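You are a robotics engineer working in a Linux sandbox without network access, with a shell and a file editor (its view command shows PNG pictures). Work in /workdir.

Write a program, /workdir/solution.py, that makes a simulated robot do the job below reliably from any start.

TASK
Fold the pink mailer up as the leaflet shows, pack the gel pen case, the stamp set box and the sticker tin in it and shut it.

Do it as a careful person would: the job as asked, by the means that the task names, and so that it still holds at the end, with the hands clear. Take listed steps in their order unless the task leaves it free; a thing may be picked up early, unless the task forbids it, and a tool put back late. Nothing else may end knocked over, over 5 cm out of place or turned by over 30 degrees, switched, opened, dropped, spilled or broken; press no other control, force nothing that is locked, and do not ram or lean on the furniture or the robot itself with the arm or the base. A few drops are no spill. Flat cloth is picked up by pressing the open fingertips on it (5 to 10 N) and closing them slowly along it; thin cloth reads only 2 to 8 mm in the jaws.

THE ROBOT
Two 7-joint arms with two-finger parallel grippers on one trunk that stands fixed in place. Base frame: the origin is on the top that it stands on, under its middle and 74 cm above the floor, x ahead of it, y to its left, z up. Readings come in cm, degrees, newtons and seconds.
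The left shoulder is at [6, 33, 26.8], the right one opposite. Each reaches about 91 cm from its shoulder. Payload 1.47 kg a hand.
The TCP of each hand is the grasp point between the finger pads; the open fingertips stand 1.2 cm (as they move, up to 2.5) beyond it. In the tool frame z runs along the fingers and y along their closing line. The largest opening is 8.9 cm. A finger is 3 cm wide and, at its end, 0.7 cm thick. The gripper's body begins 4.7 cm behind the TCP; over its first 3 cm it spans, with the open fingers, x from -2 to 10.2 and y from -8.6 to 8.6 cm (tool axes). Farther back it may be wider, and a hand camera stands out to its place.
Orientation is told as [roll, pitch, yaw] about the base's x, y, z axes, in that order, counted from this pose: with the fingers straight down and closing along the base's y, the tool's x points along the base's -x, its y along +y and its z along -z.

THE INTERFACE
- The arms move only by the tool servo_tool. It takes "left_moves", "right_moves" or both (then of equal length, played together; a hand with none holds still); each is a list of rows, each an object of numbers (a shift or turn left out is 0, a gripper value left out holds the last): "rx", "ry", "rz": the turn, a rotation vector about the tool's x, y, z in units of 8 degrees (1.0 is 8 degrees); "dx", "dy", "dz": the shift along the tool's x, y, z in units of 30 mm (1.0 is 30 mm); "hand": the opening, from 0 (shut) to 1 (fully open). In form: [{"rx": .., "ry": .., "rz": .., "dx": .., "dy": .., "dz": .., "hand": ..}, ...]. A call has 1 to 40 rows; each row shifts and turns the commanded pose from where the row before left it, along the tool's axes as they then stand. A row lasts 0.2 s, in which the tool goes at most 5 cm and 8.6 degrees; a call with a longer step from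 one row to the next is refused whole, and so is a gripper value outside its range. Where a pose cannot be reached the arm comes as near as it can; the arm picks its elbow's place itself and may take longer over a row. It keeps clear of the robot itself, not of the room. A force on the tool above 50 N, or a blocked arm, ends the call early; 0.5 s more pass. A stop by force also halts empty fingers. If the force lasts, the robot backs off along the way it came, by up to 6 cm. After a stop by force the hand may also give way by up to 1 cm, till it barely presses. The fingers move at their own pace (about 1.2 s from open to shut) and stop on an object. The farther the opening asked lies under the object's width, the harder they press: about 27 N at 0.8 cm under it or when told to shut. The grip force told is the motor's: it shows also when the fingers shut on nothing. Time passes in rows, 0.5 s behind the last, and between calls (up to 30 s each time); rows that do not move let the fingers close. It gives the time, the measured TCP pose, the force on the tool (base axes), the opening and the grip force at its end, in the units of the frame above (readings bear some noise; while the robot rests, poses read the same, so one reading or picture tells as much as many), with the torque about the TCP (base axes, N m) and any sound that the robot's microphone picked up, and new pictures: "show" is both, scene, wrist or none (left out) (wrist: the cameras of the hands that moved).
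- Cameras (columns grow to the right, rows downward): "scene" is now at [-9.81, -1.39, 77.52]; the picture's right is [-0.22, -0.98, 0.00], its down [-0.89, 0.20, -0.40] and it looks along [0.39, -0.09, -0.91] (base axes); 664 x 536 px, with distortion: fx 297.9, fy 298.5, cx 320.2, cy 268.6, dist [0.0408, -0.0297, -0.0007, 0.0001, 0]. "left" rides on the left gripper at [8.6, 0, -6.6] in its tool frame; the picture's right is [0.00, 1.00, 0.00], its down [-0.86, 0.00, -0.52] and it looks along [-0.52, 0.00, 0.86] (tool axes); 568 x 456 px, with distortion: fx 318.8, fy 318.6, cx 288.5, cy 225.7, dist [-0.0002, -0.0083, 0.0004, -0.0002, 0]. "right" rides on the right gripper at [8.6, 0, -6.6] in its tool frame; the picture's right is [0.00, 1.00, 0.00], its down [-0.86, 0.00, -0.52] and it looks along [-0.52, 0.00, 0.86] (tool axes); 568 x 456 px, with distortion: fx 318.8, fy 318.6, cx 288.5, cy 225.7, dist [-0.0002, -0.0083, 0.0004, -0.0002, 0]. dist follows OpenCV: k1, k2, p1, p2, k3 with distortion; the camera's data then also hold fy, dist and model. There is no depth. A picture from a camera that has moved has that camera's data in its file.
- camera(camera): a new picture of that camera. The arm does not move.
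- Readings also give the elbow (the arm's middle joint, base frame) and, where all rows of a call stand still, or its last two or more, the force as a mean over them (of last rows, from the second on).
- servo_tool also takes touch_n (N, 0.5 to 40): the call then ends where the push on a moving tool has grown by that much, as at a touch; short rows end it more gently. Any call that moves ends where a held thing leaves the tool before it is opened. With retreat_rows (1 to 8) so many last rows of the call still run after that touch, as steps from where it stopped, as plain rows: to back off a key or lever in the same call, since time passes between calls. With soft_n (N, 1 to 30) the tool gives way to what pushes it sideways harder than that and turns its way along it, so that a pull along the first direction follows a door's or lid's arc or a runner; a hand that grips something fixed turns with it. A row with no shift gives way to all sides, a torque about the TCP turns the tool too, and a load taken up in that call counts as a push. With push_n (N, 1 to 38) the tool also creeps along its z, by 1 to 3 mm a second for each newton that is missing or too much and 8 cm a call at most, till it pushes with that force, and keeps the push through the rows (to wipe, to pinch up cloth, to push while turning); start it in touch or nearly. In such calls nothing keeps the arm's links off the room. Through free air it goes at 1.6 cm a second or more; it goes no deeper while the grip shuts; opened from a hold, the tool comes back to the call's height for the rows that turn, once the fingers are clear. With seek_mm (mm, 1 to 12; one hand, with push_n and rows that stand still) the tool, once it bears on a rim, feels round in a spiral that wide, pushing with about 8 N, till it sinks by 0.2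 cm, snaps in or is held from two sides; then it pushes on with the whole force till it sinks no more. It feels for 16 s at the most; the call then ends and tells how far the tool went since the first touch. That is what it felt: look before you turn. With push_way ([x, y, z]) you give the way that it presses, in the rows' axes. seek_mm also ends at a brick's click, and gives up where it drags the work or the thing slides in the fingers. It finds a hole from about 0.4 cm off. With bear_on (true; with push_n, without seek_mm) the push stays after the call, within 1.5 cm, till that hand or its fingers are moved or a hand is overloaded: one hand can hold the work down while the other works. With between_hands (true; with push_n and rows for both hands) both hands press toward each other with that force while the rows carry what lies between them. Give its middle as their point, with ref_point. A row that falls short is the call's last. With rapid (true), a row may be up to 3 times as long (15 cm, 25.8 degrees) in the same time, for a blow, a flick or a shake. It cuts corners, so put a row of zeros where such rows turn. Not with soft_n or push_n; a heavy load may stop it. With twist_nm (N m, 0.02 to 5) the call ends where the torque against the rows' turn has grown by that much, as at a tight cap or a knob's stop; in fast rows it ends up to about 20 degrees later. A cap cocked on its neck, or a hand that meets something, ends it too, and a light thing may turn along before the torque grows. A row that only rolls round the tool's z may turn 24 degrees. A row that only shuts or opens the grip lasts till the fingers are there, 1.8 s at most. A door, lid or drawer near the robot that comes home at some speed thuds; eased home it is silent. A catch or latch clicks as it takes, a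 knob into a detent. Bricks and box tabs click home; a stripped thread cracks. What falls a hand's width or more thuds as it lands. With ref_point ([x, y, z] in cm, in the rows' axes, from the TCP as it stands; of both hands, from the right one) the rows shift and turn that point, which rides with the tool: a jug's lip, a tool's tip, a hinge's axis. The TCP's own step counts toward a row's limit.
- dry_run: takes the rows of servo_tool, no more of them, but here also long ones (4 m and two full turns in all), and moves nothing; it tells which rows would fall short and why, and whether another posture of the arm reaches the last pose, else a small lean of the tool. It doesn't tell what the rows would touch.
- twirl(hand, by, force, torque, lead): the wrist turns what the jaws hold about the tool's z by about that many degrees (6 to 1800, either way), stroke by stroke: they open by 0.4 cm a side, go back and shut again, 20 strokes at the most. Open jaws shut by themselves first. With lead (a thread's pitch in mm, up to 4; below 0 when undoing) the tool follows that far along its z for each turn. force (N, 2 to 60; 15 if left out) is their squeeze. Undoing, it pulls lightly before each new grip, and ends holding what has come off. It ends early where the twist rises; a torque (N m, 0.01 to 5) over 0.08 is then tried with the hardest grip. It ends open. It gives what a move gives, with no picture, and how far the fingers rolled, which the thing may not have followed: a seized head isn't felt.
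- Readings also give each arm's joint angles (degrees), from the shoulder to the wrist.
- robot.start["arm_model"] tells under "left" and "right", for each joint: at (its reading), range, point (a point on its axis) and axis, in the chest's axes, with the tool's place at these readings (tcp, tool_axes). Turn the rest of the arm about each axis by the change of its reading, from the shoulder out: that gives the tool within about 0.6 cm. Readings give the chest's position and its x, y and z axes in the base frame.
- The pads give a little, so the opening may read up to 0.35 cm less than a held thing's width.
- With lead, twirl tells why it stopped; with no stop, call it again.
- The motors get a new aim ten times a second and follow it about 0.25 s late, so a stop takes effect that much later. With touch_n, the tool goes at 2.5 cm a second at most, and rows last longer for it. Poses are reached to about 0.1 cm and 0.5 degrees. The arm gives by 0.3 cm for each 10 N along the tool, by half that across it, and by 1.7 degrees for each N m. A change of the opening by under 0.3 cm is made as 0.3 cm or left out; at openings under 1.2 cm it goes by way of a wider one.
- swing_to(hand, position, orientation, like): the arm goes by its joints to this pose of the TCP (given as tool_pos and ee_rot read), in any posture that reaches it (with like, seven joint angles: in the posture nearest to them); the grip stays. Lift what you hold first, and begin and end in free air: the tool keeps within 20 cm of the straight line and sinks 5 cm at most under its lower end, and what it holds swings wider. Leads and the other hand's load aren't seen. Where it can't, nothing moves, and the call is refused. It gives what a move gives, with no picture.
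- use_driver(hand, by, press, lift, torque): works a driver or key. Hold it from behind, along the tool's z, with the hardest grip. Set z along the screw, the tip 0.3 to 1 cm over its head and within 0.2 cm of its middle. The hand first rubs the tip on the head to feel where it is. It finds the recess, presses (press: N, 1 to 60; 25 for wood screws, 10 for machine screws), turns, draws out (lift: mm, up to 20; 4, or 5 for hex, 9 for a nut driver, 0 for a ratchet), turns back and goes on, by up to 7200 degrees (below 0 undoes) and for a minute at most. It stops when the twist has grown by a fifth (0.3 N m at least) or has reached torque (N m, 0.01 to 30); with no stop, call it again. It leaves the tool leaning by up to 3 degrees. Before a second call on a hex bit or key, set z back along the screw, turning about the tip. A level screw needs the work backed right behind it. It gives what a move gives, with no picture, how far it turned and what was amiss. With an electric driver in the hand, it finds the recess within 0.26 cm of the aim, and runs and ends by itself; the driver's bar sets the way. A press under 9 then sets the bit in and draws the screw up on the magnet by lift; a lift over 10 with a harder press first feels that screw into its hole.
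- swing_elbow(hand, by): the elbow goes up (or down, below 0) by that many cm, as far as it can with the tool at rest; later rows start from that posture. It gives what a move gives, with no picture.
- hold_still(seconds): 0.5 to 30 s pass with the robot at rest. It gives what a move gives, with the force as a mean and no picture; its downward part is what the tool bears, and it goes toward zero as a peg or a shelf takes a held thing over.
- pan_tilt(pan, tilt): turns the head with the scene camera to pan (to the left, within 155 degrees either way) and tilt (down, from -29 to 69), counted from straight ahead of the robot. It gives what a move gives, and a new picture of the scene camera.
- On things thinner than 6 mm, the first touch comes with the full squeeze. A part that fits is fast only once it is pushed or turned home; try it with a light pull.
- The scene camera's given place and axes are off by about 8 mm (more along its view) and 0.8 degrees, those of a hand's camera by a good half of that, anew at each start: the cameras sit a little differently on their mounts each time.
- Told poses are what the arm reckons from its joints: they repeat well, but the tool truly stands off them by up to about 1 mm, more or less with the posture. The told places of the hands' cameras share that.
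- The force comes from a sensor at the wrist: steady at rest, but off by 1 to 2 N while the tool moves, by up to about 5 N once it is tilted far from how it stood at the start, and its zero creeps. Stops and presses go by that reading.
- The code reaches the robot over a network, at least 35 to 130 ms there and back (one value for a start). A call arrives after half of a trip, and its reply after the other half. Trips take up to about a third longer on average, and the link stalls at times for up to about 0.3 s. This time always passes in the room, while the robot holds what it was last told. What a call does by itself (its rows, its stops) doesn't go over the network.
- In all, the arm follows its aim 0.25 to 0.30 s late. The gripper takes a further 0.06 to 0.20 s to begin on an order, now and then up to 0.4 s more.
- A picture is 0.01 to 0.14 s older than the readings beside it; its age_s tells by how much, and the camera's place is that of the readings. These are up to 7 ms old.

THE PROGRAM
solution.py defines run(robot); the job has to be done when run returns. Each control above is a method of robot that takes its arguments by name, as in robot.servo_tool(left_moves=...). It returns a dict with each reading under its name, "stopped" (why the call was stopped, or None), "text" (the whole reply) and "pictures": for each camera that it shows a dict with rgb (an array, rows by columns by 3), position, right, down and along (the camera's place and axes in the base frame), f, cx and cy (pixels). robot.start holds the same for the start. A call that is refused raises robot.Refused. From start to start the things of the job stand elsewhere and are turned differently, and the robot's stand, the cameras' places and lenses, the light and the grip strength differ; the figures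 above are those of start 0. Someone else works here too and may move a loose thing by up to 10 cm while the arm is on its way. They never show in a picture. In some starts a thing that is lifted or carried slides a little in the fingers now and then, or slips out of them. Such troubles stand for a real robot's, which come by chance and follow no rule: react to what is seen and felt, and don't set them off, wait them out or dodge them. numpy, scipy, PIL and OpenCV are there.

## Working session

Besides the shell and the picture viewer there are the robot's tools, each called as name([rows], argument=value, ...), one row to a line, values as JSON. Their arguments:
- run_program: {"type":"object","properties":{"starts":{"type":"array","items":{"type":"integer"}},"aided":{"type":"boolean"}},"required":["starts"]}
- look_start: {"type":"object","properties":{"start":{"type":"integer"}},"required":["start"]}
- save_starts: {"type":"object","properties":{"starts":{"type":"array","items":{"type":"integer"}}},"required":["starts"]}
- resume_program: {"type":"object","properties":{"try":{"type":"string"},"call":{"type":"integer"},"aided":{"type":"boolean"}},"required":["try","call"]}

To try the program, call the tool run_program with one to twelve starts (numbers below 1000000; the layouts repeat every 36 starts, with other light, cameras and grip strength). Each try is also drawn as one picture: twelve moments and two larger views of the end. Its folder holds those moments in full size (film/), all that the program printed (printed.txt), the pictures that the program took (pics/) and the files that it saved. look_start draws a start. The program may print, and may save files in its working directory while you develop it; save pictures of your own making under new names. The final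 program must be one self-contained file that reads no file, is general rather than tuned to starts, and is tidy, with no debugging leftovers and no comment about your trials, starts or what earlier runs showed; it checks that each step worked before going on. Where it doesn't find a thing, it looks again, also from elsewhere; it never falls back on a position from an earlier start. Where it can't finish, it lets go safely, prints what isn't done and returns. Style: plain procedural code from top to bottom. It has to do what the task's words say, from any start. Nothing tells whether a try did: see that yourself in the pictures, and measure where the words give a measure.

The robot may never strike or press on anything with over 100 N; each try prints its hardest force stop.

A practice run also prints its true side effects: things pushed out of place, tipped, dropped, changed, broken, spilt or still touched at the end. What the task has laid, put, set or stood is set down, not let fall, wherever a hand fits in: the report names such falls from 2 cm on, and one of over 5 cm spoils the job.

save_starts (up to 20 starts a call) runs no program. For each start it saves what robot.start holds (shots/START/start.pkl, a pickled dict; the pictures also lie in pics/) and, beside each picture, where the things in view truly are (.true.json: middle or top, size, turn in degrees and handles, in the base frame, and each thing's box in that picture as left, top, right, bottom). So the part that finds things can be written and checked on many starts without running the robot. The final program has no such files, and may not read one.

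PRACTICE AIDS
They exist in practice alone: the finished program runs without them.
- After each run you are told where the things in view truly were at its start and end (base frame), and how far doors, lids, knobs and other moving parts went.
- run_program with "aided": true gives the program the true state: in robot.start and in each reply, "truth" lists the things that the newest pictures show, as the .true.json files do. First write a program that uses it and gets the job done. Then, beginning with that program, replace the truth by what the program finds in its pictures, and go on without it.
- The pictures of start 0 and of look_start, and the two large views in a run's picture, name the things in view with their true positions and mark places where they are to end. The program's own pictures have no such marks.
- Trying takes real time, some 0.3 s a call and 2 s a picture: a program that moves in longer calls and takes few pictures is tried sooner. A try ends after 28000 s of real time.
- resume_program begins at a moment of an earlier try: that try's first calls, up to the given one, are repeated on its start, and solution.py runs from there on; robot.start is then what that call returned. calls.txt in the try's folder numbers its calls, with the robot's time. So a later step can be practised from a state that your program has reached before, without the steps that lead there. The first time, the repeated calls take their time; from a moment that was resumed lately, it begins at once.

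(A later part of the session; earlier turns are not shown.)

```bash
cd /workdir; cat dev/f1.py dev/f5.py; cat dev/f11.py
```

```text
def pad_at(u, v, z, tilt, width=FULL, lean=0.0):
    axes = turn(Y, tilt) @ tool_axes(Z - lean * Y, -Y)
    return fingers_at([u, v, z], axes, width, (0, width / 2 * np.sign(axes[0, 1])))
def wall_grip(s, v=4.0, lean=0.27, z=3.0):
    T, _ = fingers_at([HALF_DEPTH, s * v, z], tool_axes(Z + s * lean * Y, s * Y), CARD)
    return T
def held_pose(G, front=90.0, pitch=0.0):
    return about([-HALF_DEPTH, 0, CARD / 2], -Y, pitch) @ about([HALF_DEPTH, 0, CARD / 2], -Y, front - 90) @ G
def stage_a(B):
    h = 'right'; v = -4.0
    axes = tool_axes(Z + 0.6 * Y, Y)
    swing('left', placed(B, [fingers_at([-1, 4.5, 6], axes)])[0])
    swing(h, placed(B, [pad_at(13.4, v, 7, 3)])[0])
    move_hands({'left': placed(B, [fingers_at([-1, 4.5, 0.6], axes, 0, (1.4, 0))]), h: placed(B, [pad_at(13.0, v, 0.6, 3)])}, step=1.0)
    grip('left', 0)
    press_down('left', 27); peek(); B = true_box(); st('held', B)
    move(h, placed(B, [pad_at(12.8, v, -0.08, 3)]), 0.25); st('down', B)
    move(h, placed(B, [pad_at(11.5, v, -0.08, 3)]), 0.25); st('pushed', B)
    move(h, placed(B, [pad_at(5.75 + 6.65 * cos(a) - 1.1, v, 6.65 * sin(a) - 0.3, 3) for a in (10, 20, 30, 40)])); st('lifted', B)
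    move(h, placed(B, [pad_at(13.5, v, 4, 3), pad_at(13.5, v, 2, 15), pad_at(13, v, 0.25, 15)])); st('back', B)
    way = []
    for a in [8, 16, 24, 32, 42, 52, 64, 76, 88]:
        e = np.array([5.75 + 0.15 * sin(a), 0.15 - 0.15 * cos(a)]) + 6.65 * np.array([cos(a), sin(a)])
        tilt = np.interp(a, [64, 88], [15, 0]); k = np.interp(a, [32, 50], [0.5, 0.1]); lag = np.interp(a, [8, 42, 88], [0.7, 0.9, 3.6])
        way.append(pad_at(e[0] - k - lag * sin(tilt) / cos(tilt), v, max(0.25, e[1] - lag), tilt, lean=np.interp(a, [52, 88], [0, 0.27])))
    move(h, placed(B, way[:4])); st('32', B); move(h, placed(B, way[4:])); st('88', B)
    G = wall_grip(-1)
    move(h, placed(B, [pad_at(6.0, v, 3.0, 0, 1.5, 0.27)]), 0.5); move(h, [(B @ G, 0.0)], 0.5); grip(h, 0); st('pinched', B)
    nudge('left', 2 * Z, 1.0); st('free', B)
    return B, G
def stage_b(B, G, top=138, hold=10):
    h = 'right'
    axes = tool_axes(Z + 0.6 * Y - 0.6 * X, Y)
    move('left', placed(B, [fingers_at([-10.5, 5, 3], axes), fingers_at([-10.5, 5, 0.6], axes, 0, (1.4, -0.3))]))
    press_down('left', 15); peek(); st('held', B)
    at = lambda a, dz=0: (B @ shift(z=-dz) @ held_pose(G, 90 - a + 5 * min(1, a / 45), a), 0.0)
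    move(h, [at(a, np.interp(a, [60, 90], [0, 0.15])) for a in np.linspace(0, 105, 12)[1:]]); peek(); st('105', B)
    move('left', placed(B, [fingers_at([-11, 5.5, 2], axes), fingers_at([-14, 17, 20], tool_axes(Z + 0.3 * Y, Y)), fingers_at([-5, 24, 24], tool_axes(Z, Y))])); st('left', B)
    move(h, [at(a, 0.15) for a in (113, 121)]); st('121', B)
    move(h, [at(a, 0.15) for a in (126, 130)]); st('130', B)
    move(h, [at(a, 0.1) for a in (134, top)]); peek(); st('top', B)
    wait(hold); st('waited', B)
    move(h, [at(a) for a in np.linspace(top, 0, 15)[1:]]); peek(); st('down', B)
def run(robot):
    begin(robot); B = true_box()
    B, G = stage_a(B)
    B = flat_pose(40, -19, -10)
    move('left', [(shift(z=3) @ aim('left')[0], 0)])
    move('right', [(B @ G, 0.0)], 2.0, 5.0); peek(); st('station', B)
    stage_b(B, G)
def roller(s, v, z, lean, width, u=0.5):
    axes = tool_axes(Z * cos(lean) + s * Y * sin(lean), X)
    return fingers_at([u, s * v, z], axes, width, (0, -s * np.sign(axes[1, 1]) * width / 2))
def finger(s, point, lean=52, back=0.0):
    return fingers_at(np.asarray(point) * [1, s, 1], turn(Z, s * back) @ tool_axes(Z * cos(lean) + s * Y * sin(lean), X))
EAR_SWEEP = [(-2.6, 13.3), (1.0, 13.1), (3.5, 11.6), (5.2, 9.6), (5.0, 7.5), (4.0, 5.9), (2.9, 5.2)]
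def ear_spot(end, inside, v, wall, up):
    return [end * (HALF_DEPTH + up * cos(wall) - inside * sin(wall)), v, CARD / 2 + up * sin(wall) + max(0, inside - 1.5) * cos(wall)]
def ears(B, h):
    s = SIDE[h]; P = lambda pts, **k: placed(B, [finger(s, p, **k) for p in pts])
    move(h, P([(8.4, 16, 10)]))
    move(h, P([ear_spot(1, e, v, 90, 3) for e, v in EAR_SWEEP])); wait(3); peek(); st('front ear', B)
    move(h, P([(1.0, 6, 3), (0, 9, 3.5), (0, 12, 5), (-1, 17.5, 4), (-9.5, 17.5, 3)]))
    way = [ear_spot(-1, e, v, 70, 1.5) for e, v in [(-3.3, 13.3)] + EAR_SWEEP[1:]]
    move(h, P(way[:1])); peek(); st('behind', B)
    move(h, P(way[1:]))
    wait(3); peek(); st('back ear', B)
    move(h, P([(-2.2, 5.4, 3), (-1.5, 5.4, 9), (-1, 17.5, 11)])); peek(); st('out', B)
    move(h, P([(-15, 17.5, 12), (-15, 12.8, 12), (-6.0, 12.8, 13.5)])); peek(); st('upright', B)
    move(h, P([(-11, 12.8, 13.5), (-11, 17, 13.5)])); peek(); st('free', B)
def side(B, h, G):
    s = SIDE[h]; o = OTHER[h]; P = lambda *rows: placed(B, [roller(s, *r) for r in rows])
    move(h, P((26, 10, 45, 0)))
    move(o, [(B @ about([0, -s * HALF_WIDTH, 0], s * X, 12) @ G, 0.0)], 1.0, 3); peek(); st('rocked', B)
    move(h, P((25, 1.5, 50, 0), (21.8, 1.5, 50, 0)), 1.5); st('under', B)
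    move(o, [(B @ G, 0.0)], 1.0, 3); peek(); st('level', B)
    for a in (25, 40, 55, 70, 85):
        move(h, P((9.7 + 12.3 * cos(a), 12.3 * sin(a), 45, np.interp(a, [10, 85], [0, 5.5]))), 2.0); peek(); st('up', B)
    move(h, P((8.6, 11.7, 45, 5.5), (7.0, 10.6, 43, 5.5), (5.85, 9.4, 40, 5.5)), 1.0); peek(); st('b60', B)
    move(h, P((5.1, 7.6, 30, 5.5), (4.85, 4.9, 22, 5.5)), 1.0); peek(); st('b120', B)
    move(h, P((4.5, 2.9, 10, 5.5), (5.0, 2.2, 0, 4.8)), 0.7); peek(); st('b140', B)
    move(h, P(*[(9.78 - w, 2.2, 0, w) for w in np.arange(4.4, 1.2, -0.4)])); peek(); st('b170', B)
    move(h, P((8.7, 2.2, 0, 1.1))); grip(h, 0); wait(1); peek(); st('squeezed', B)
    grip(h, 3); nudge(h, 9 * Z); peek(); st('free', B)
def run(robot):
    begin(robot); B = flat_pose(39.9, -19.3, -10); G = inverse(B) @ measured('right')
    ears(B, 'left'); side(B, 'left', G)
def roller(s, v, z, lean, width, u=0.5, ahead=4):
    axes = turn(Y, ahead) @ tool_axes(Z * cos(lean) + s * Y * sin(lean), X)
    return fingers_at([u, s * v, z], axes, width, (0, -s * np.sign(axes[1, 1]) * width / 2))
def straddle(s, v, z, width, u=0.0, ahead=4):
    return fingers_at([u, s * v, z], turn(Y, ahead) @ tool_axes(Z, X), width)
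def finger(s, point, lean=52, back=0.0):
    return fingers_at(np.asarray(point) * [1, s, 1], turn(Z, s * back) @ tool_axes(Z * cos(lean) + s * Y * sin(lean), X))
EAR_SWEEP = [(-2.6, 13.3), (1.0, 13.1), (3.5, 11.6), (5.2, 9.6), (5.0, 7.5), (4.0, 5.9), (2.9, 5.2)]
def ear_spot(end, inside, v, wall, up):
    return [end * (HALF_DEPTH + up * cos(wall) - inside * sin(wall)), v, CARD / 2 + up * sin(wall) + max(0, inside - 1.5) * cos(wall)]
def hold_ears(B, h):
    s = SIDE[h]; o = OTHER[h]
    move(h, placed(B, [finger(s, (0, 17, 13)), straddle(s, 9, 9.5, 4.0), straddle(s, 9, 1.7, 4.0, -0.2)])); peek(); st('around', B)
    move(h, placed(B, [straddle(s, 9.1, 1.7, 1.0, -0.2)]), 0.5); grip(h, 0); peek(); st('pinched', B)
    grip(o, 3); nudge(o, 8 * Z); peek(); st('other off', B)
    for z in (1.3, 0.9, 0.5):
        move(h, placed(B, [straddle(s, 9.25, z, 0, -0.1)]), 0.5); peek(); st('pressed', B)
def ears2(B, h):
    s = SIDE[h]; P = lambda pts, **k: placed(B, [finger(s, p, **k) for p in pts])
    swing(h, P([(8.4, 16, 12)])[0]); st('swung', B)
    move(h, P([ear_spot(1, e, v, 90, 3) for e, v in EAR_SWEEP])); wait(3); peek(); st('front ear', B)
    move(h, P([(1.0, 6, 3), (0, 9, 3.5), (0, 12, 5), (-1, 17.5, 4), (-9.5, 17.5, 3)]))
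    way = [ear_spot(-1, e, v, 90, 1.8) for e, v in [(-3.3, 13.3)] + EAR_SWEEP[1:]]
    move(h, P(way[:1])); peek(); st('behind', B)
    move(h, P(way[1:]))
    wait(3); peek(); st('back ear', B)
    move(h, P([(-1.8, 5.4, 3), (-1.0, 5.4, 9), (0, 17.5, 11)])); peek(); st('out', B)
ROLL = ((9.0, 11.0, 40, 5.0), (7.4, 10.0, 30, 4.8), (6.6, 8.8, 20, 4.6), (6.5, 7.0, 10, 4.5), (6.5, 5.8, 0, 4.4), (6.5, 4.2, 0, 3.9), (6.5, 2.3, 0, 3.5))
def side(B, h):
    s = SIDE[h]; o = OTHER[h]; P = lambda *rows: placed(B, [roller(s, *r) for r in rows]); G = inverse(B) @ aim(o)[0]
    move(h, P((26, 10, 45, 0)))
    move(o, [(B @ shift(z=1.5) @ about([0, -s * HALF_WIDTH, 0], s * X, 7) @ G, 0.0)], 1.0, 3); peek(); st('rocked', B)
    move(h, P((25, 1.5, 50, 0), (21.8, 1.5, 50, 0)), 1.5); st('under', B)
    move(o, [(B @ G, 0.0)], 1.0, 3); peek(); st('level', B)
    move(h, P(*[(9.7 + 12.3 * cos(a), 12.3 * sin(a), 45, np.interp(a, [10, 85], [0, 5.0])) for a in (25, 40, 55, 70, 85)]), 2.0); peek(); st('up', B)
    move(h, P(*ROLL), 1.0); peek(); st('plunged', B)
    move(h, P(*[(9.8 - w, 2.3, 0, w) for w in np.arange(3.1, 1.2, -0.3)]), 1.0); peek(); st('closing', B)
    move(h, P((8.75, 2.3, 0, 1.0))); grip(h, 0); peek(); st('squeezed', B)
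    nudge(h, -0.3*Z); peek(); st('down', B)
    grip(h, 3); peek(); st('free', B)

def press_top(B, h):
    s = SIDE[h]
    move(h, placed(B, [straddle(s, 9.25, 9, 3, 0.5), straddle(s, 8.8, 8.5, 0, 0.5)])); grip(h, 0)
    move(h, placed(B, [straddle(s, 8.8, 7.5, 0, 0.5)])); press_down(h, 22); peek(); st('top pressed', B)
    nudge(h, 3 * Z); peek(); st('top free', B)
ITEMS = [('gel pen case', 4.0, 1.6), ('stamp set box', 4.8, 1.7), ('sticker tin', 4.5, 1.6)]
def pack(B, h):
    s = SIDE[h]; level = 0.3
    where = dict(truth())
    for name, width, height in ITEMS:
        t = where[name]; a = t['yaw'] % 180
        axes = tool_axes(Z, s * np.array([cos(a), sin(a), 0])); c = np.r_[t['centre'][:2], 0]
        at = lambda z, w: fingers_at(c + z * Z, axes, w)
        move(h, [(shift(z=4) @ aim(h)[0], width + 2), at(14, width + 2), at(1.2, width + 2)], 4); grip(h, 0); st('gripped', B)
        G = aim(h)[0]; z0 = G[2, 3] - 0.6
        nudge(h, 12 * Z); wait(1); note('force', force(h))
        put = lambda z: (B @ pose([0, 0, z0 + z], tool_axes(Z, s * Y)), 0)
        move(h, [put(11)], 4); peek(); st('above', B, 'lid')
        for z in (3, 2, 1, 0.5, 0.1):
            if z + level < 7: move(h, [put(level + z)]); peek(); st('down', B, 'lid', 'back')
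        grip(h, opening(h) + 0.7); peek(); st('open', B, 'lid', 'back'); nudge(h, 9 * Z); peek(); st('out', B, 'lid', 'back'); level += height

WING_SWEEP = [(-2.8, 13.0), (1.3, 13.0), (4.0, 11.2), (5.6, 8.6), (5.0, 6.3), (3.6, 4.6), (1.7, 3.8)]
def wing(B, h):
    s = SIDE[h]; P = lambda pts, **k: placed(B, [finger(s, p, **k) for p in pts])
    move(h, P([(1, 19, 13), (-8.6, 19, 12.5)]))
    for e, v in WING_SWEEP:
        move(h, P([(e - HALF_DEPTH, v, 12.5)])); peek(); st('wing', B, 'wing', 'lid', 'back')
    wait(5); peek(); st('held', B, 'wing', 'lid')
    move(h, P([(0, 4.5, 12.5), (2.5, 7, 12.5), (3, 17, 13)])); peek(); st('out', B, 'wing', 'lid')
def rim(s, v, z, lean=20, width=FULL):
    return fingers_at([0, s * v, z], tool_axes(Z * cos(lean) + s * Y * sin(lean), s * Y), width, (-1.5, 0))
def hold_front(B, h, v):
    G = wall_grip(SIDE[h], v)
    swing(h, (B @ shift(z=7) @ G, 3)); grip(h, 3); move(h, [(B @ G, 3)]); move(h, [(B @ G, 0)]); grip(h, 0); peek(); st('front held', B)

def lid_spot(rise, tuck=None, along=9.5):
    hinge = np.array([-HALF_DEPTH, 6.89])
    if tuck is None:
        return hinge + along * np.array([cos(rise), sin(rise)]) + 0.15 * np.array([-sin(rise), cos(rise)])
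    a = rise - tuck
    return hinge + 11.16 * np.array([cos(rise), sin(rise)]) + along * np.array([cos(a), sin(a)]) + 0.15 * np.array([-sin(a), cos(a)])
def corner(s, spot, v, edge, ahead=0, lean=50):
    axes = turn(Y, ahead) @ tool_axes(Z * cos(lean) + s * Y * sin(lean), X)
    return fingers_at([spot[0], s * v, spot[1]], axes, 0.0, (1.5 * edge, -0.65 * np.sign(axes[2, 1])))
def shut(B, h):
    s = SIDE[h]; P = lambda *w: placed(B, w)
    move(h, P(corner(s, (0, 16.4), 18, 1), corner(s, (-7.5, 16.4), 18, 1), corner(s, (-7.5, 16.4), 6, 1)))
    for a in (80, 65, 50, 35, 20, 10, 1):
        move(h, P(corner(s, lid_spot(a), 6, 1)), 2.0); peek(); st('lid', B, 'wing', 'lid', 'back', 'tuck')
    wait(6)
    move(h, P(corner(s, lid_spot(1.5, 0, 3.5), 2, -1, 6)), 1.0); peek(); st('on tuck', B, 'wing', 'lid', 'back', 'tuck')
    for a, t in ((0.5, 0), (1.2, 15), (2.4, 30), (4.2, 45), (7.5, 60), (16, 78), (26, 94), (33, 107), (34, 116), (28, 116), (22, 113)):
        move(h, P(corner(s, lid_spot(a, t, 3.5), 2, -1, 6)), 0.7); peek(); st(f'{90-a} {t}', B, 'wing', 'lid', 'back', 'tuck')
    move(h, P(corner(s, lid_spot(22, 100, 3.5), 2, -1, 6), corner(s, (7, 8), 2, -1, 6), corner(s, (7, 14), 2, -1, 6)), 1.0); peek(); st('off', B, 'wing', 'lid', 'back', 'tuck')
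    move(h, P(corner(s, (4, 14), 2, 1)))
    for a in (20, 12, 5, 0, -1.5):
        move(h, P(corner(s, lid_spot(a, None, 10), 2, 1)), 1.0); peek(); st('down', B, 'wing', 'lid', 'back', 'tuck')
    wait(6); nudge(h, 5 * Z); peek(); st('free', B, 'wing', 'lid', 'back', 'tuck')
    nudge(OTHER[h], 5 * Z); wait(10); peek(); st('end', B)

def run(robot):
    begin(robot); B = flat_pose(40.8, -18.9, -6); h = 'right'; s = -1; P = lambda *w: placed(B, w)
    def go(pts, tag, step=1.0):
        for p in pts:
            move(h, P(corner(s, p, 2, -1, 6)), step); peek(); st(f'{tag} {p}', B, 'lid', 'back', 'tuck')
    go([(9.7, 7.3), (9.7, 4.5), (9.7, 1.8)], 'down')
    go([(8.9, 2.6), (8.0, 4.0), (6.9, 5.8), (5.8, 7.4), (4.4, 7.8)], 'fold')
    wait(2)
    go([(6.5, 7.6), (10, 8), (10.5, 14), (6.3, 14.5)], 'off', 2)
    go([(6.3, 12), (5.6, 10.8), (4.4, 10.3), (4.3, 9), (4.5, 7.5)], 'in')
    go([(7, 8), (7, 14)], 'off')
    move(h, P(corner(s, (4, 14), 2, 1)))
    for a in (20, 12, 5, 0, -1.5):
        move(h, P(corner(s, lid_spot(a, None, 10), 2, 1)), 1.0); peek(); st('down', B, 'lid', 'back', 'tuck')
    wait(6); nudge(h, 5 * Z); peek(); st('free', B, 'wing', 'lid', 'back', 'tuck')
    nudge(OTHER[h], 5 * Z); wait(10); peek(); st('end', B)
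```

```bash
cd /workdir; cat dev/lay.py dev/maps.py dev/ortho.py dev/geo.py dev/sh.py dev/g1.py; cat shots/0/pics/000_scene.true.json | head -c 5000; ls shots/0 shots/0/pics
```

```text
import json, numpy as np
def things(i):
    T={}
    for k in ['scene','left','right']:
        for t in json.load(open(f'/workdir/shots/{i}/pics/000_{k}.true.json'))['things']: T[t['name']]=t
    return T
if __name__=='__main__':
    names=set()
    for i in range(36):
        T=things(i); names|=set(T); m=T['pink mailer']
        f=lambda n:('%3.0f %3.0f %3.0f'%(*T[n]['centre'][:2],T[n]['yaw'])) if n in T else '     ?     '
        print('%2d M %3.0f %3.0f %3.0f'%(i,*m['centre'][:2],(m['yaw'])%180-90),'| B',f('order board'),'| P',f('gel pen case'),'| S',f('stamp set box'),'| T',f('sticker tin'),'|',[T[n]['size'] for n in ('gel pen case','stamp set box','sticker tin') if n in T] if i%9==0 else '')
    print([n for n in names if 'pink mailer' not in n])
from ortho import *
import pickle
tiles=[]
import sys
for i in map(int,sys.argv[1:]):
    c=load(f'../shots/{i}/pics/000_scene.png'); s=3.3
    im=ortho(c,[0,0],0,(-25,95),(-95,75),s,z=0)
    T={}
    for k in ['scene','left','right']:
        for t in json.load(open(f'../shots/{i}/pics/000_{k}.true.json'))['things']: T[t['name']]=t
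    px=lambda p:(int((p[0]+25)*s),int((75-p[1])*s))
    m=T['pink mailer'];a=np.radians(m['yaw']-90);R=np.array([[np.cos(a),-np.sin(a)],[np.sin(a),np.cos(a)]])
    half=[(12.4,9.3),(10.7,14.6),(5.9,14.6),(5.3,23.5),(-5.3,23.5),(-5.9,14.6),(-21.2,14.25),(-23.6,8),(-29.7,8)]
    P=np.array(half+[(u,-v) for u,v in half[::-1]])@R.T+m['centre'][:2]
    cv2.polylines(im,[np.array([px(p) for p in P])],True,(255,0,0),1)
    for y,col in ((33,(0,255,0)),(-33,(0,128,255))):
        cv2.circle(im,px((6,y)),int(6.3*s),col,1); cv2.circle(im,px((6,y)),int(72*s),col,1)
    im=np.ascontiguousarray(np.rot90(im)); cv2.putText(im,str(i),(5,20),0,0.7,(255,255,0),2); tiles.append(im)
while len(tiles)%3: tiles.append(tiles[0]*0)
cv2.imwrite('../v/a.png',np.vstack([np.hstack(tiles[k:k+3]) for k in range(0,len(tiles),3)])[...,::-1])
import json, numpy as np, cv2
def load(f):
    c = json.load(open(f[:-4]+'.json')); c['rgb'] = cv2.imread(f)[..., ::-1].copy(); return c
def project(c, P):
    d = np.asarray(P, float) - np.array(c['position'])
    z = d @ np.array(c['along']); x = d @ np.array(c['right'])/z; y = d @ np.array(c['down'])/z
    k1, k2, p1, p2, k3 = c.get('dist', [0]*5); r2 = x*x+y*y; g = 1+k1*r2+k2*r2*r2+k3*r2**3
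    return np.stack([c['cx']+c['f']*(x*g+2*p1*x*y+p2*(r2+2*x*x)), c['cy']+c.get('fy', c['f'])*(y*g+p1*(r2+2*y*y)+2*p2*x*y)], -1)
def ortho(c, cen, yaw, xr, yr, s, z=0.3):
    a = np.radians(yaw); X, Y = np.meshgrid(np.arange(xr[0], xr[1], 1/s), np.arange(yr[1], yr[0], -1/s))
    P = np.stack([cen[0]+X*np.cos(a)-Y*np.sin(a), cen[1]+X*np.sin(a)+Y*np.cos(a), X*0+z], -1)
    u = project(c, P).astype(np.float32)
    return cv2.remap(c['rgb'], u[..., 0], u[..., 1], cv2.INTER_CUBIC)
# design-time collision checks and drawings
import sys; sys.path.insert(0,'/workdir/dev')
import numpy as np, cv2, pickle
def note(*a): print(*a)
for f in ['a_core','b_arm','c_blank']: exec(open(f'/workdir/src/{f}.py').read())
def boxpts(lo,hi,d=0.5):
    g=[np.linspace(a,b,max(2,int(abs(b-a)/d)+1)) for a,b in zip(lo,hi)]
    P=np.stack(np.meshgrid(*g,indexing='ij'),-1); m=np.ones(P.shape[:3],bool); m[1:-1,1:-1,1:-1]=False
    return P[m]
def rod(a,b,hx,r):
    out=[]
    for t in np.linspace(0,1,10):
        c=np.array(a)*(1-t)+np.array(b)*t
        for an in range(0,360,45):
            for x in (-hx,0,hx): out.append([x,c[0]+r*cos(an),c[1]+r*sin(an)])
    return np.array(out)
def hand_parts(w):
    t=tip_length(w); parts={}
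    for s in (1,-1):
        m=np.array([1,s,1]); k='+' if s>0 else '-'
        parts['tip'+k]=boxpts([-1.5,w/2,t-1],[1.5,w/2+.65,t],.3)*m
        parts['fin'+k]=np.vstack([boxpts([-1.5,w/2,t-4.5],[1.5,w/2+.65,t-1]),boxpts([-.8,w/2,t-4.5],[.8,w/2+1.4,t-1])])*m
        o=(w/2+2.6,t-6.1); b=(3.5,-9.1); mid=((o[0]+b[0])/2+1.4*(o[1]-b[1])/5.5,(o[1]+b[1])/2-1.4*(o[0]-b[0])/5.5)
        parts['kn'+k]=np.vstack([rod((w/2+1.1,t-4.6),o,1.2,.7),rod(o,mid,1.0,.75),rod(mid,b,1,.75),rod((w/2+1.1,t-4.6),(2,-7.6),1.5,.6)])*m
    parts['palm']=np.vstack([boxpts([-2,-2.5,-7.7],[2,2.5,-4.7]),boxpts([-3.75,-4.6,-15],[3.75,4.6,-7.7],.8)])
    parts['box']=boxpts([-6,-2,-12.6],[-3.75,2,-8.6],.8)
    parts['cam']=np.vstack([boxpts([7,-2.3,-9],[10.7,2.3,-4.7]),boxpts([3,-2,-12],[9,2,-8],.8)])
    parts['wrist']=boxpts([-4.3,-4.3,-28],[4.3,4.3,-15],1)
    return parts
def poly_dist(P,poly):
    poly=np.array(poly,float); a=poly; b=np.roll(poly,-1,0); e=b-a
    d=P[:,None,:2]-a; t=np.clip((d*e).sum(-1)/(e*e).sum(-1),0,1); dist=np.linalg.norm(d-t[...,None]*e,axis=-1).min(1)
    cr=e[:,0]*d[...,1]-e[:,1]*d[...,0]; ins=(cr>=0).all(1)|(cr<=0).all(1)
    dz=np.abs(P[:,2]-.15)-.15
    return np.where(ins,dz,np.hypot(dist,np.maximum(dz,0)))
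def clearance(wp,folds,B=np.eye(4),lim=1.0,other=None):
    out={}; pp=panel_poses(folds)
    for k,P in hand_parts(wp[1]).items():
        W=apply(wp[0],P)
        if W[:,2].min()<lim: out[k,'table']=W[:,2].min()
        for n,T in pp.items():
            d=poly_dist(apply(inverse(B@T),W),PANELS[n][3]).min()
            if d<lim: out[k,n]=d
        if other is not None:
            from scipy.spatial import cKDTree
            O=cKDTree(np.vstack([apply(other[0],Q) for Q in hand_parts(other[1]).values()])); d=O.query(W)[0].min()
            if d<lim+2: out[k,'hand']=d
    return ' '.join(f'{a}/{b}={d:.1f}' for (a,b),d in out.items())
def draw(wps,folds,B=np.eye(4),az=30,el=30,s=9,size=(420,380),c=(0,3,8)):
    im=np.full((size[1],size[0],3),235,np.uint8); e=np.array([cos(az)*cos(el),sin(az)*cos(el),sin(el)]); r=np.array([-sin(az),cos(az),0]); u=np.cross(e,r)
    pr=lambda P:np.stack([size[0]/2+s*(P-c)@r,size[1]/2-s*(P-c)@u],-1)
    items=[]
    for n,T in panel_poses(folds).items():
        P=apply(B@T,[(x,y,.15) for x,y in PANELS[n][3]]); cv2.polylines(im,[pr(P).astype(np.int32)],True,(80,60,200),1,cv2.LINE_AA)
    for wp,col in zip(wps,[(0,0,0),(160,90,0)]):
        for k,P in hand_parts(wp[1]).items():
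            cv2.polylines(im,[cv2.convexHull(pr(apply(wp[0],P)).astype(np.int32))],True,col,1,cv2.LINE_AA)
    return im
import pickle, cv2, numpy as np, glob
def load(run):
    out=[]
    for d in sorted(glob.glob(f'/workdir/runs/{run}*')):
        try:
            with open(d+'/shots.pkl','rb') as f:
                while 1:
                    s=pickle.load(f); s['rgb']=cv2.imdecode(np.frombuffer(s['png'],np.uint8),1); s['run']=d.split('/')[-1]; out.append(s)
        except (EOFError,FileNotFoundError): pass
    return out
def sheet(ims,cols,sc=1.0,path='/workdir/v/a.png'):
    ims=[cv2.resize(np.ascontiguousarray(i),None,fx=sc,fy=sc,interpolation=cv2.INTER_AREA) for i in ims]
    while len(ims)%cols: ims.append(ims[0]*0)
    cv2.imwrite(path,np.vstack([np.hstack(ims[k:k+cols]) for k in range(0,len(ims),cols)])[...,::-1])
from geo import *
exec(open('f4.py').read())
hold=fingers_at([5.75,-4,3.0],tool_axes(Z-0.27*Y,-Y),0.3)
for end,wall,up,ths in [(1,90,3,[0,30,65,88,115,140,163]),(-1,70,1.5,[0,30,65,88,115,140,163])]:
  for (e,v),th in zip(EAR_SWEEP,ths):
    f={'front':90,'back':68,'left front ear':90}; f[f'left {"front" if end>0 else "back"} ear']=th
    print(th,clearance(finger(1,ear_spot(end,e,v,wall,up)),f,other=hold,lim=0.7))
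{"time_s": 0.0, "things": [{"name": "pink mailer", "centre": [28.9, -28.5, 0.2], "size": [19.1, 11.5, 0.3], "yaw": 125.0, "tilt": 0, "foot_top_z": [0.0, 0.3], "box": [341, 206, 412, 271]}, {"name": "gel pen case", "centre": [19.2, 17.6, 1.4], "size": [13.5, 4.0, 1.6], "yaw": 33.0, "tilt": 0, "foot_top_z": [0.6, 2.2], "box": [201, 277, 245, 323]}, {"name": "pink mailer inside", "top": [28.6, -28.7, 0.3], "size": [14.7, 8.8], "yaw": 125.0}, {"name": "stamp set box", "centre": [23.9, 10.5, 1.5], "size": [9.5, 4.8, 1.7], "yaw": 33.0, "tilt": 0, "foot_top_z": [0.6, 2.3], "box": [229, 260, 266, 295]}, {"name": "sticker tin", "centre": [28.6, 3.4, 1.4], "size": [7.0, 4.5, 1.6], "yaw": 33.0, "tilt": 0, "foot_top_z": [0.6, 2.2], "box": [256, 244, 285, 271]}, {"name": "pink mailer left front ear", "centre": [43.0, -33.0, 0.2], "handles": [[43.8, -34.9, 0.2]], "moves": "turns", "axis": [-0.82, -0.57, 0.0], "pivot": [41.7, -30.8, 0.2], "now": -0.0, "shut_open": [90.0, 0.0], "box": [365, 187, 389, 205]}, {"name": "pink mailer left inner wall", "centre": [40.5, -45.1, 0.2], "handles": [[42.0, -47.2, 0.2]], "moves": "turns", "axis": [-0.82, -0.57, 0.0], "pivot": [38.6, -42.4, 0.2], "now": 0.0, "shut_open": [90.0, 0.0], "box": [397, 180, 437, 211]}, {"name": "pink mailer left wall top", "centre": [38.4, -42.1, 0.2], "moves": "turns", "axis": [-0.82, -0.57, 0.0], "pivot": [38.2, -41.8, 0.2], "now": 0.0, "shut_open": [90.0, 0.0], "box": [396, 191, 425, 212]}, {"name": "pink mailer left outer wall", "centre": [36.3, -39.1, 0.2], "moves": "turns", "axis": [-0.82, -0.57, 0.0], "pivot": [34.4, -36.3, 0.2], "now": -0.0, "shut_open": [90.0, 0.0], "box": [382, 191, 426, 227]}, {"name": "pink mailer front wall", "centre": [36.4, -23.3, 0.2], "moves": "turns", "axis": [0.57, -0.82, 0.0], "pivot":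 [33.6, -25.2, 0.2], "now": 0.0, "shut_open": [90.0, 0.0], "box": [325, 195, 381, 246]}, {"name": "pink mailer left back ear", "centre": [28.3, -43.3, 0.2], "handles": [[29.8, -44.7, 0.2]], "moves": "turns", "axis": [-0.82, -0.57, 0.0], "pivot": [26.7, -41.3, 0.2], "now": 0.0, "shut_open": [90.0, 0.0], "box": [413, 217, 436, 240]}, {"name": "order board", "centre": [23.9, 10.5, 0.3], "size": [16.0, 26.0, 0.6], "yaw": 33.0, "tilt": 0, "foot_top_z": [0.0, 0.6], "box": [192, 232, 302, 333]}, {"name": "pink mailer right front ear", "centre": [29.5, -13.7, 0.2], "handles": [[28.1, -12.3, 0.2]], "moves": "turns", "axis": [0.82, 0.57, 0.0], "pivot": [31.2, -15.7, 0.2], "now": -0.0, "shut_open": [90.0, 0.0], "box": [317, 233, 341, 256]}, {"name": "pink mailer back wall", "centre": [21.4, -33.7, 0.2], "moves": "turns", "axis": [-0.57, 0.82, 0.0], "pivot": [24.2, -31.8, 0.2], "now": -0.0, "shut_open": [90.0, 0.0], "box": [374, 227, 431, 285]}, {"name": "pink mailer left lid wing", "centre": [20.4, -47.8, 0.2], "handles": [[20.9, -50.5, 0.2]], "moves": "turns", "axis": [-0.82, -0.57, 0.0], "pivot": [19.1, -45.6, 0.2], "now": 0.0, "shut_open": [90.0, 0.0], "box": [430, 239, 446, 247]}, {"name": "burnisher", "centre": [41.5, 39.0, 1.2], "size": [7.5, 3.5, 2.4], "yaw": 94.0, "tilt": 0, "foot_top_z": [0.0, 2.4], "box": [124, 234, 155, 253]}]}shots/0:
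pics
start.pkl

shots/0/pics:
000_left.json
000_left.png
000_left.true.json
000_right.json
000_right.png
000_right.true.json
000_scene.json
000_scene.png
000_scene.true.json
```

View /workdir/start0/pics/000_scene.png

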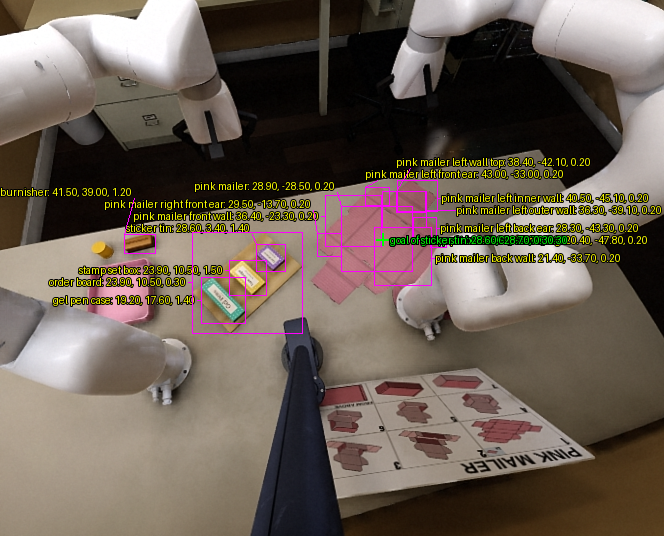

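```bash
cd /workdir/dev; python3 lay.py; python3 maps.py 0 1 2 3 4 5 6 7 8
```

```text
 0 M  29 -28  35 | B  24  10  33 | P  19  18  33 | S  24  10  33 | T  29   3  33 | [[13.5, 4.0, 1.6], [9.5, 4.8, 1.7], [7.0, 4.5, 1.6]]
 1 M  34 -19  -6 | B  30  20  74 | P  21  23  74 | S  30  20  74 | T  38  18  74 | 
 2 M  30 -11  35 | B  30  26  91 | P  22  26  91 | S  30  26  91 | T  39  26  91 | 
 3 M  68 -44  16 | B  48 -18 169 | P  47 -26 169 | S  48 -18 169 | T  50  -9 169 | 
 4 M  26 -30   4 | B  24  12  37 | P  18  19  37 | S  24  12  37 | T  28   5  37 | 
 5 M  30 -32  23 | B  22  11  64 | P  14  14  64 | S  22  11  64 | T  29   7  64 | 
 6 M  20   9  40 | B  16  56  11 | P  14  64  11 | S  16  56  11 | T  18  48  11 | 
 7 M  37 -55  14 | B  22 -13 163 | P  19 -21 163 | S  22 -13 163 | T  24  -5 163 | 
 8 M  29 -22 -17 | B  28  18 154 | P  25  11 154 | S  28  18 154 | T  32  26 154 | 
 9 M  40 -24   7 | B      ?      | P  18  20  -2 | S  17  11  -2 | T  17   3  -2 | [[13.5, 4.0, 1.6], [9.5, 4.8, 1.7], [7.0, 4.5, 1.6]]
10 M  25 -18 -34 | B  28  28 177 | P  27  19 177 | S  28  28 177 | T  28  36 177 | 
11 M  18 -16 -45 | B  46  11 155 | P  42   4 155 | S  46  11 155 | T  49  19 155 | 
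12 M  26 -23 -34 | B  28  22 -175 | P  29  13 -175 | S  28  22 -175 | T  27  30 -175 | 
13 M  20 -22  -2 | B  19  15  97 | P  11  14  97 | S  19  15  97 | T  28  16  97 | 
14 M  38  20  21 | B  17  60   9 | P  16  68   9 | S  17  60   9 | T  18  51   9 | 
15 M  24 -19 -14 | B  30  32   3 | P  29  41   3 | S  30  32   3 | T  30  24   3 | 
16 M  28 -55  -8 | B  26 -15  -4 | P  26  -6  -4 | S  26 -15  -4 | T  25 -23  -4 | 
17 M  34 -48 -35 | B  26   0 -154 | P  30  -7 -154 | S  26   0 -154 | T  23   8 -154 | 
18 M  31 -28  -1 | B      ?      | P  14  11  83 | S  23  10  83 | T  31   9  83 | [[13.5, 4.0, 1.6], [9.5, 4.8, 1.7], [7.0, 4.5, 1.6]]
19 M  44 -57  -3 | B      ?      | P  35 -27 -117 | S  27 -23 -117 | T  20 -19 -117 | 
20 M  30 -26  22 | B  23  21  -2 | P  24  30  -2 | S  23  21  -2 | T  23  13  -2 | 
21 M  26 -21 -28 | B  14  18  91 | P   6  17  91 | S  14  18  91 | T  23  18  91 | 
22 M  24 -16  31 | B  24  22 -168 | P  26  13 -168 | S  24  22 -168 | T  23  30 -168 | 
23 M  23 -31  32 | B  24  14 -155 | P  27   7 -155 | S  24  14 -155 | T  20  22 -155 | 
24 M  28 -29  31 | B  30  11 -112 | P  38   8 -112 | S  30  11 -112 | T  22  14 -112 | 
25 M  31 -20   4 | B  22  11 123 | P  15   7 123 | S  22  11 123 | T  29  16 123 | 
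26 M  28 -27  39 | B  26  24 167 | P  24  16 167 | S  26  24 167 | T  28  32 167 | 
27 M  33 -27  -8 | B      ?      | P  26  15 -86 | S  17  14 -86 | T   8  13 -86 | [[13.5, 4.0, 1.6], [9.5, 4.8, 1.7], [7.0, 4.5, 1.6]]
28 M  36 -36  37 | B      ?      | P  32  -6 -100 | S  24  -5 -100 | T  15  -3 -100 | 
29 M  28 -53 -14 | B  32 -10 -77 | P  41  -8 -77 | S  32 -10 -77 | T  24 -12 -77 | 
30 M  35 -51 -31 | B      ?      | P  18 -22 -175 | S  17 -13 -175 | T  16  -5 -175 | 
31 M  34 -25 -30 | B  29  18  12 | P  27  26  12 | S  29  18  12 | T  31   9  12 | 
32 M  40 -24  -1 | B      ?      | P  22  -3 -179 | S  22   6 -179 | T  22  14 -179 | 
33 M  25 -24 -36 | B  28  19 163 | P  25  11 163 | S  28  19 163 | T  30  27 163 | 
34 M  30 -20 -25 | B  30  24  -9 | P  32  32  -9 | S  30  24  -9 | T  29  16  -9 | 
35 M  25 -30  15 | B  27  16 -26 | P  30  24 -26 | S  27  16 -26 | T  23   9 -26 | 
['sticker tin', 'stamp set box', 'gel pen case', 'mailer leaflet', 'burnisher', 'caddy', 'order board']
```

View /workdir/v/a.png

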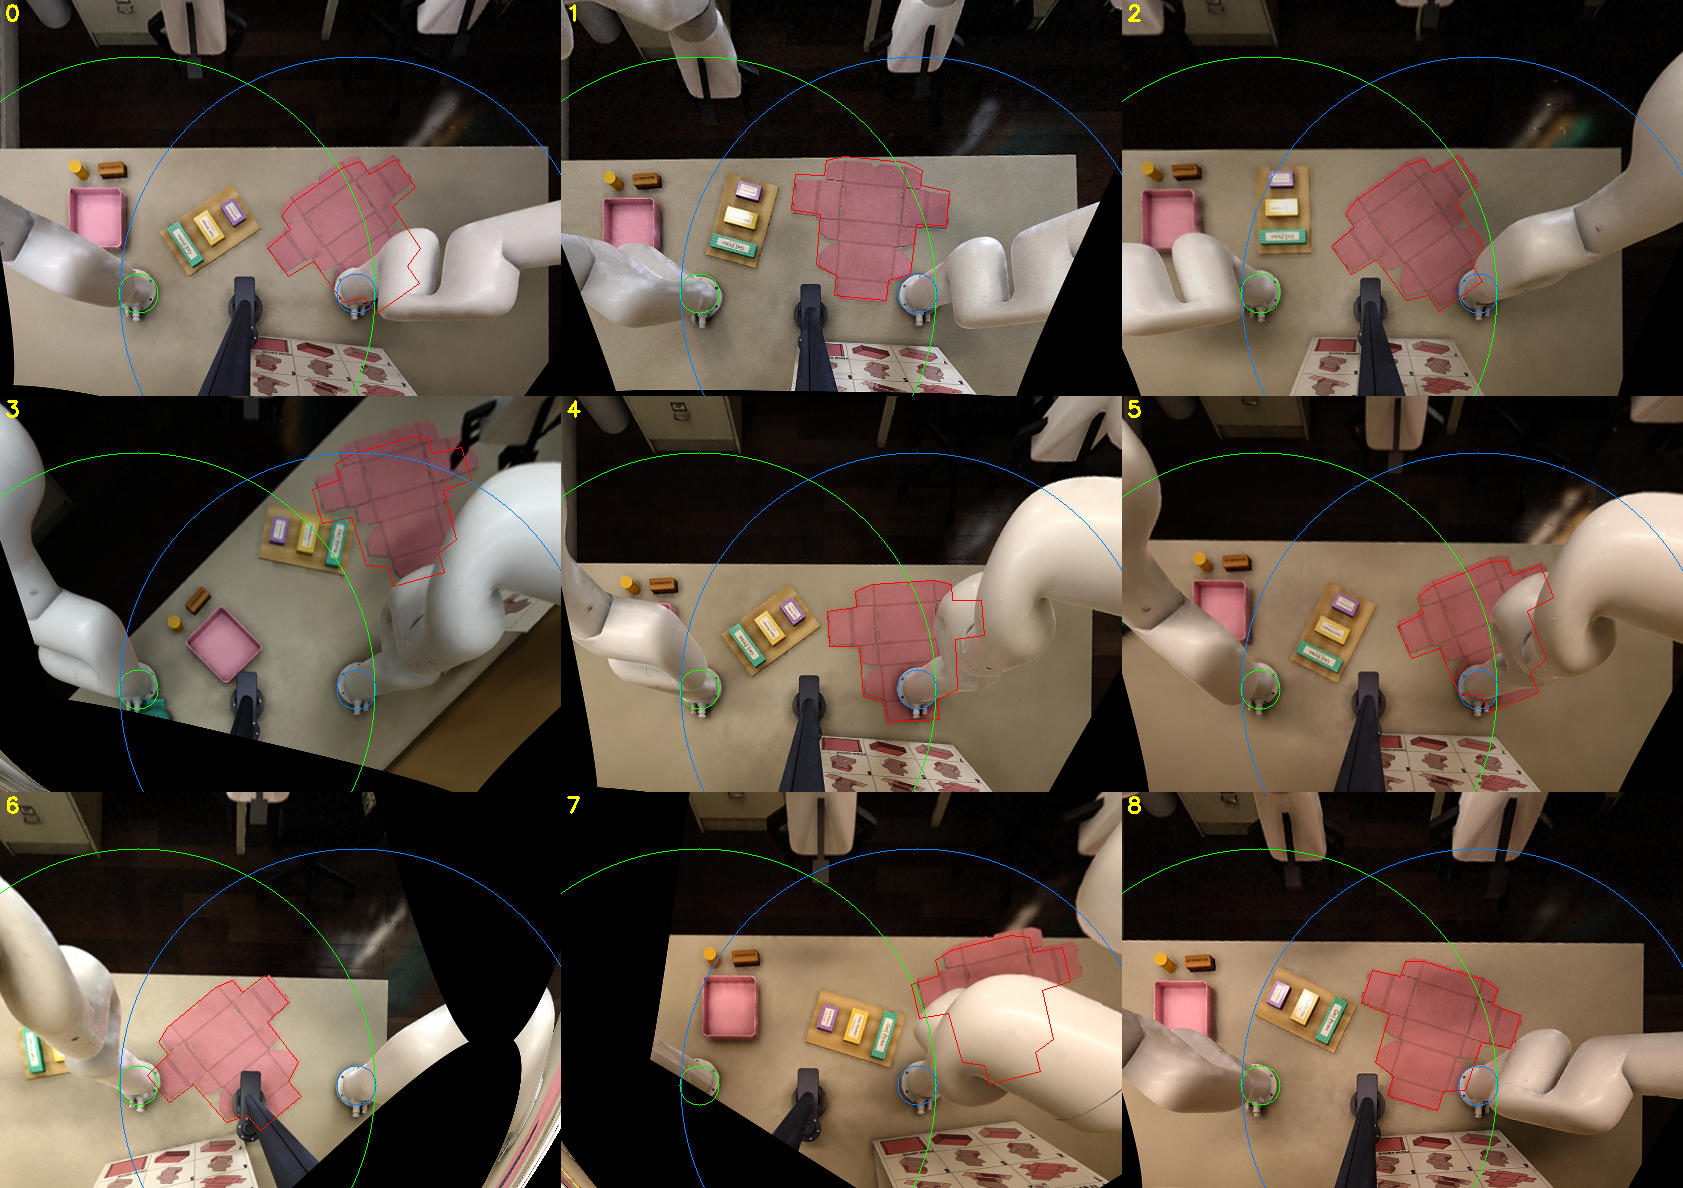

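```bash
cd /workdir/dev; python3 maps.py 10 11 13 14 16 17 19 21 23 28 29 30
```

```text
(no output)
```

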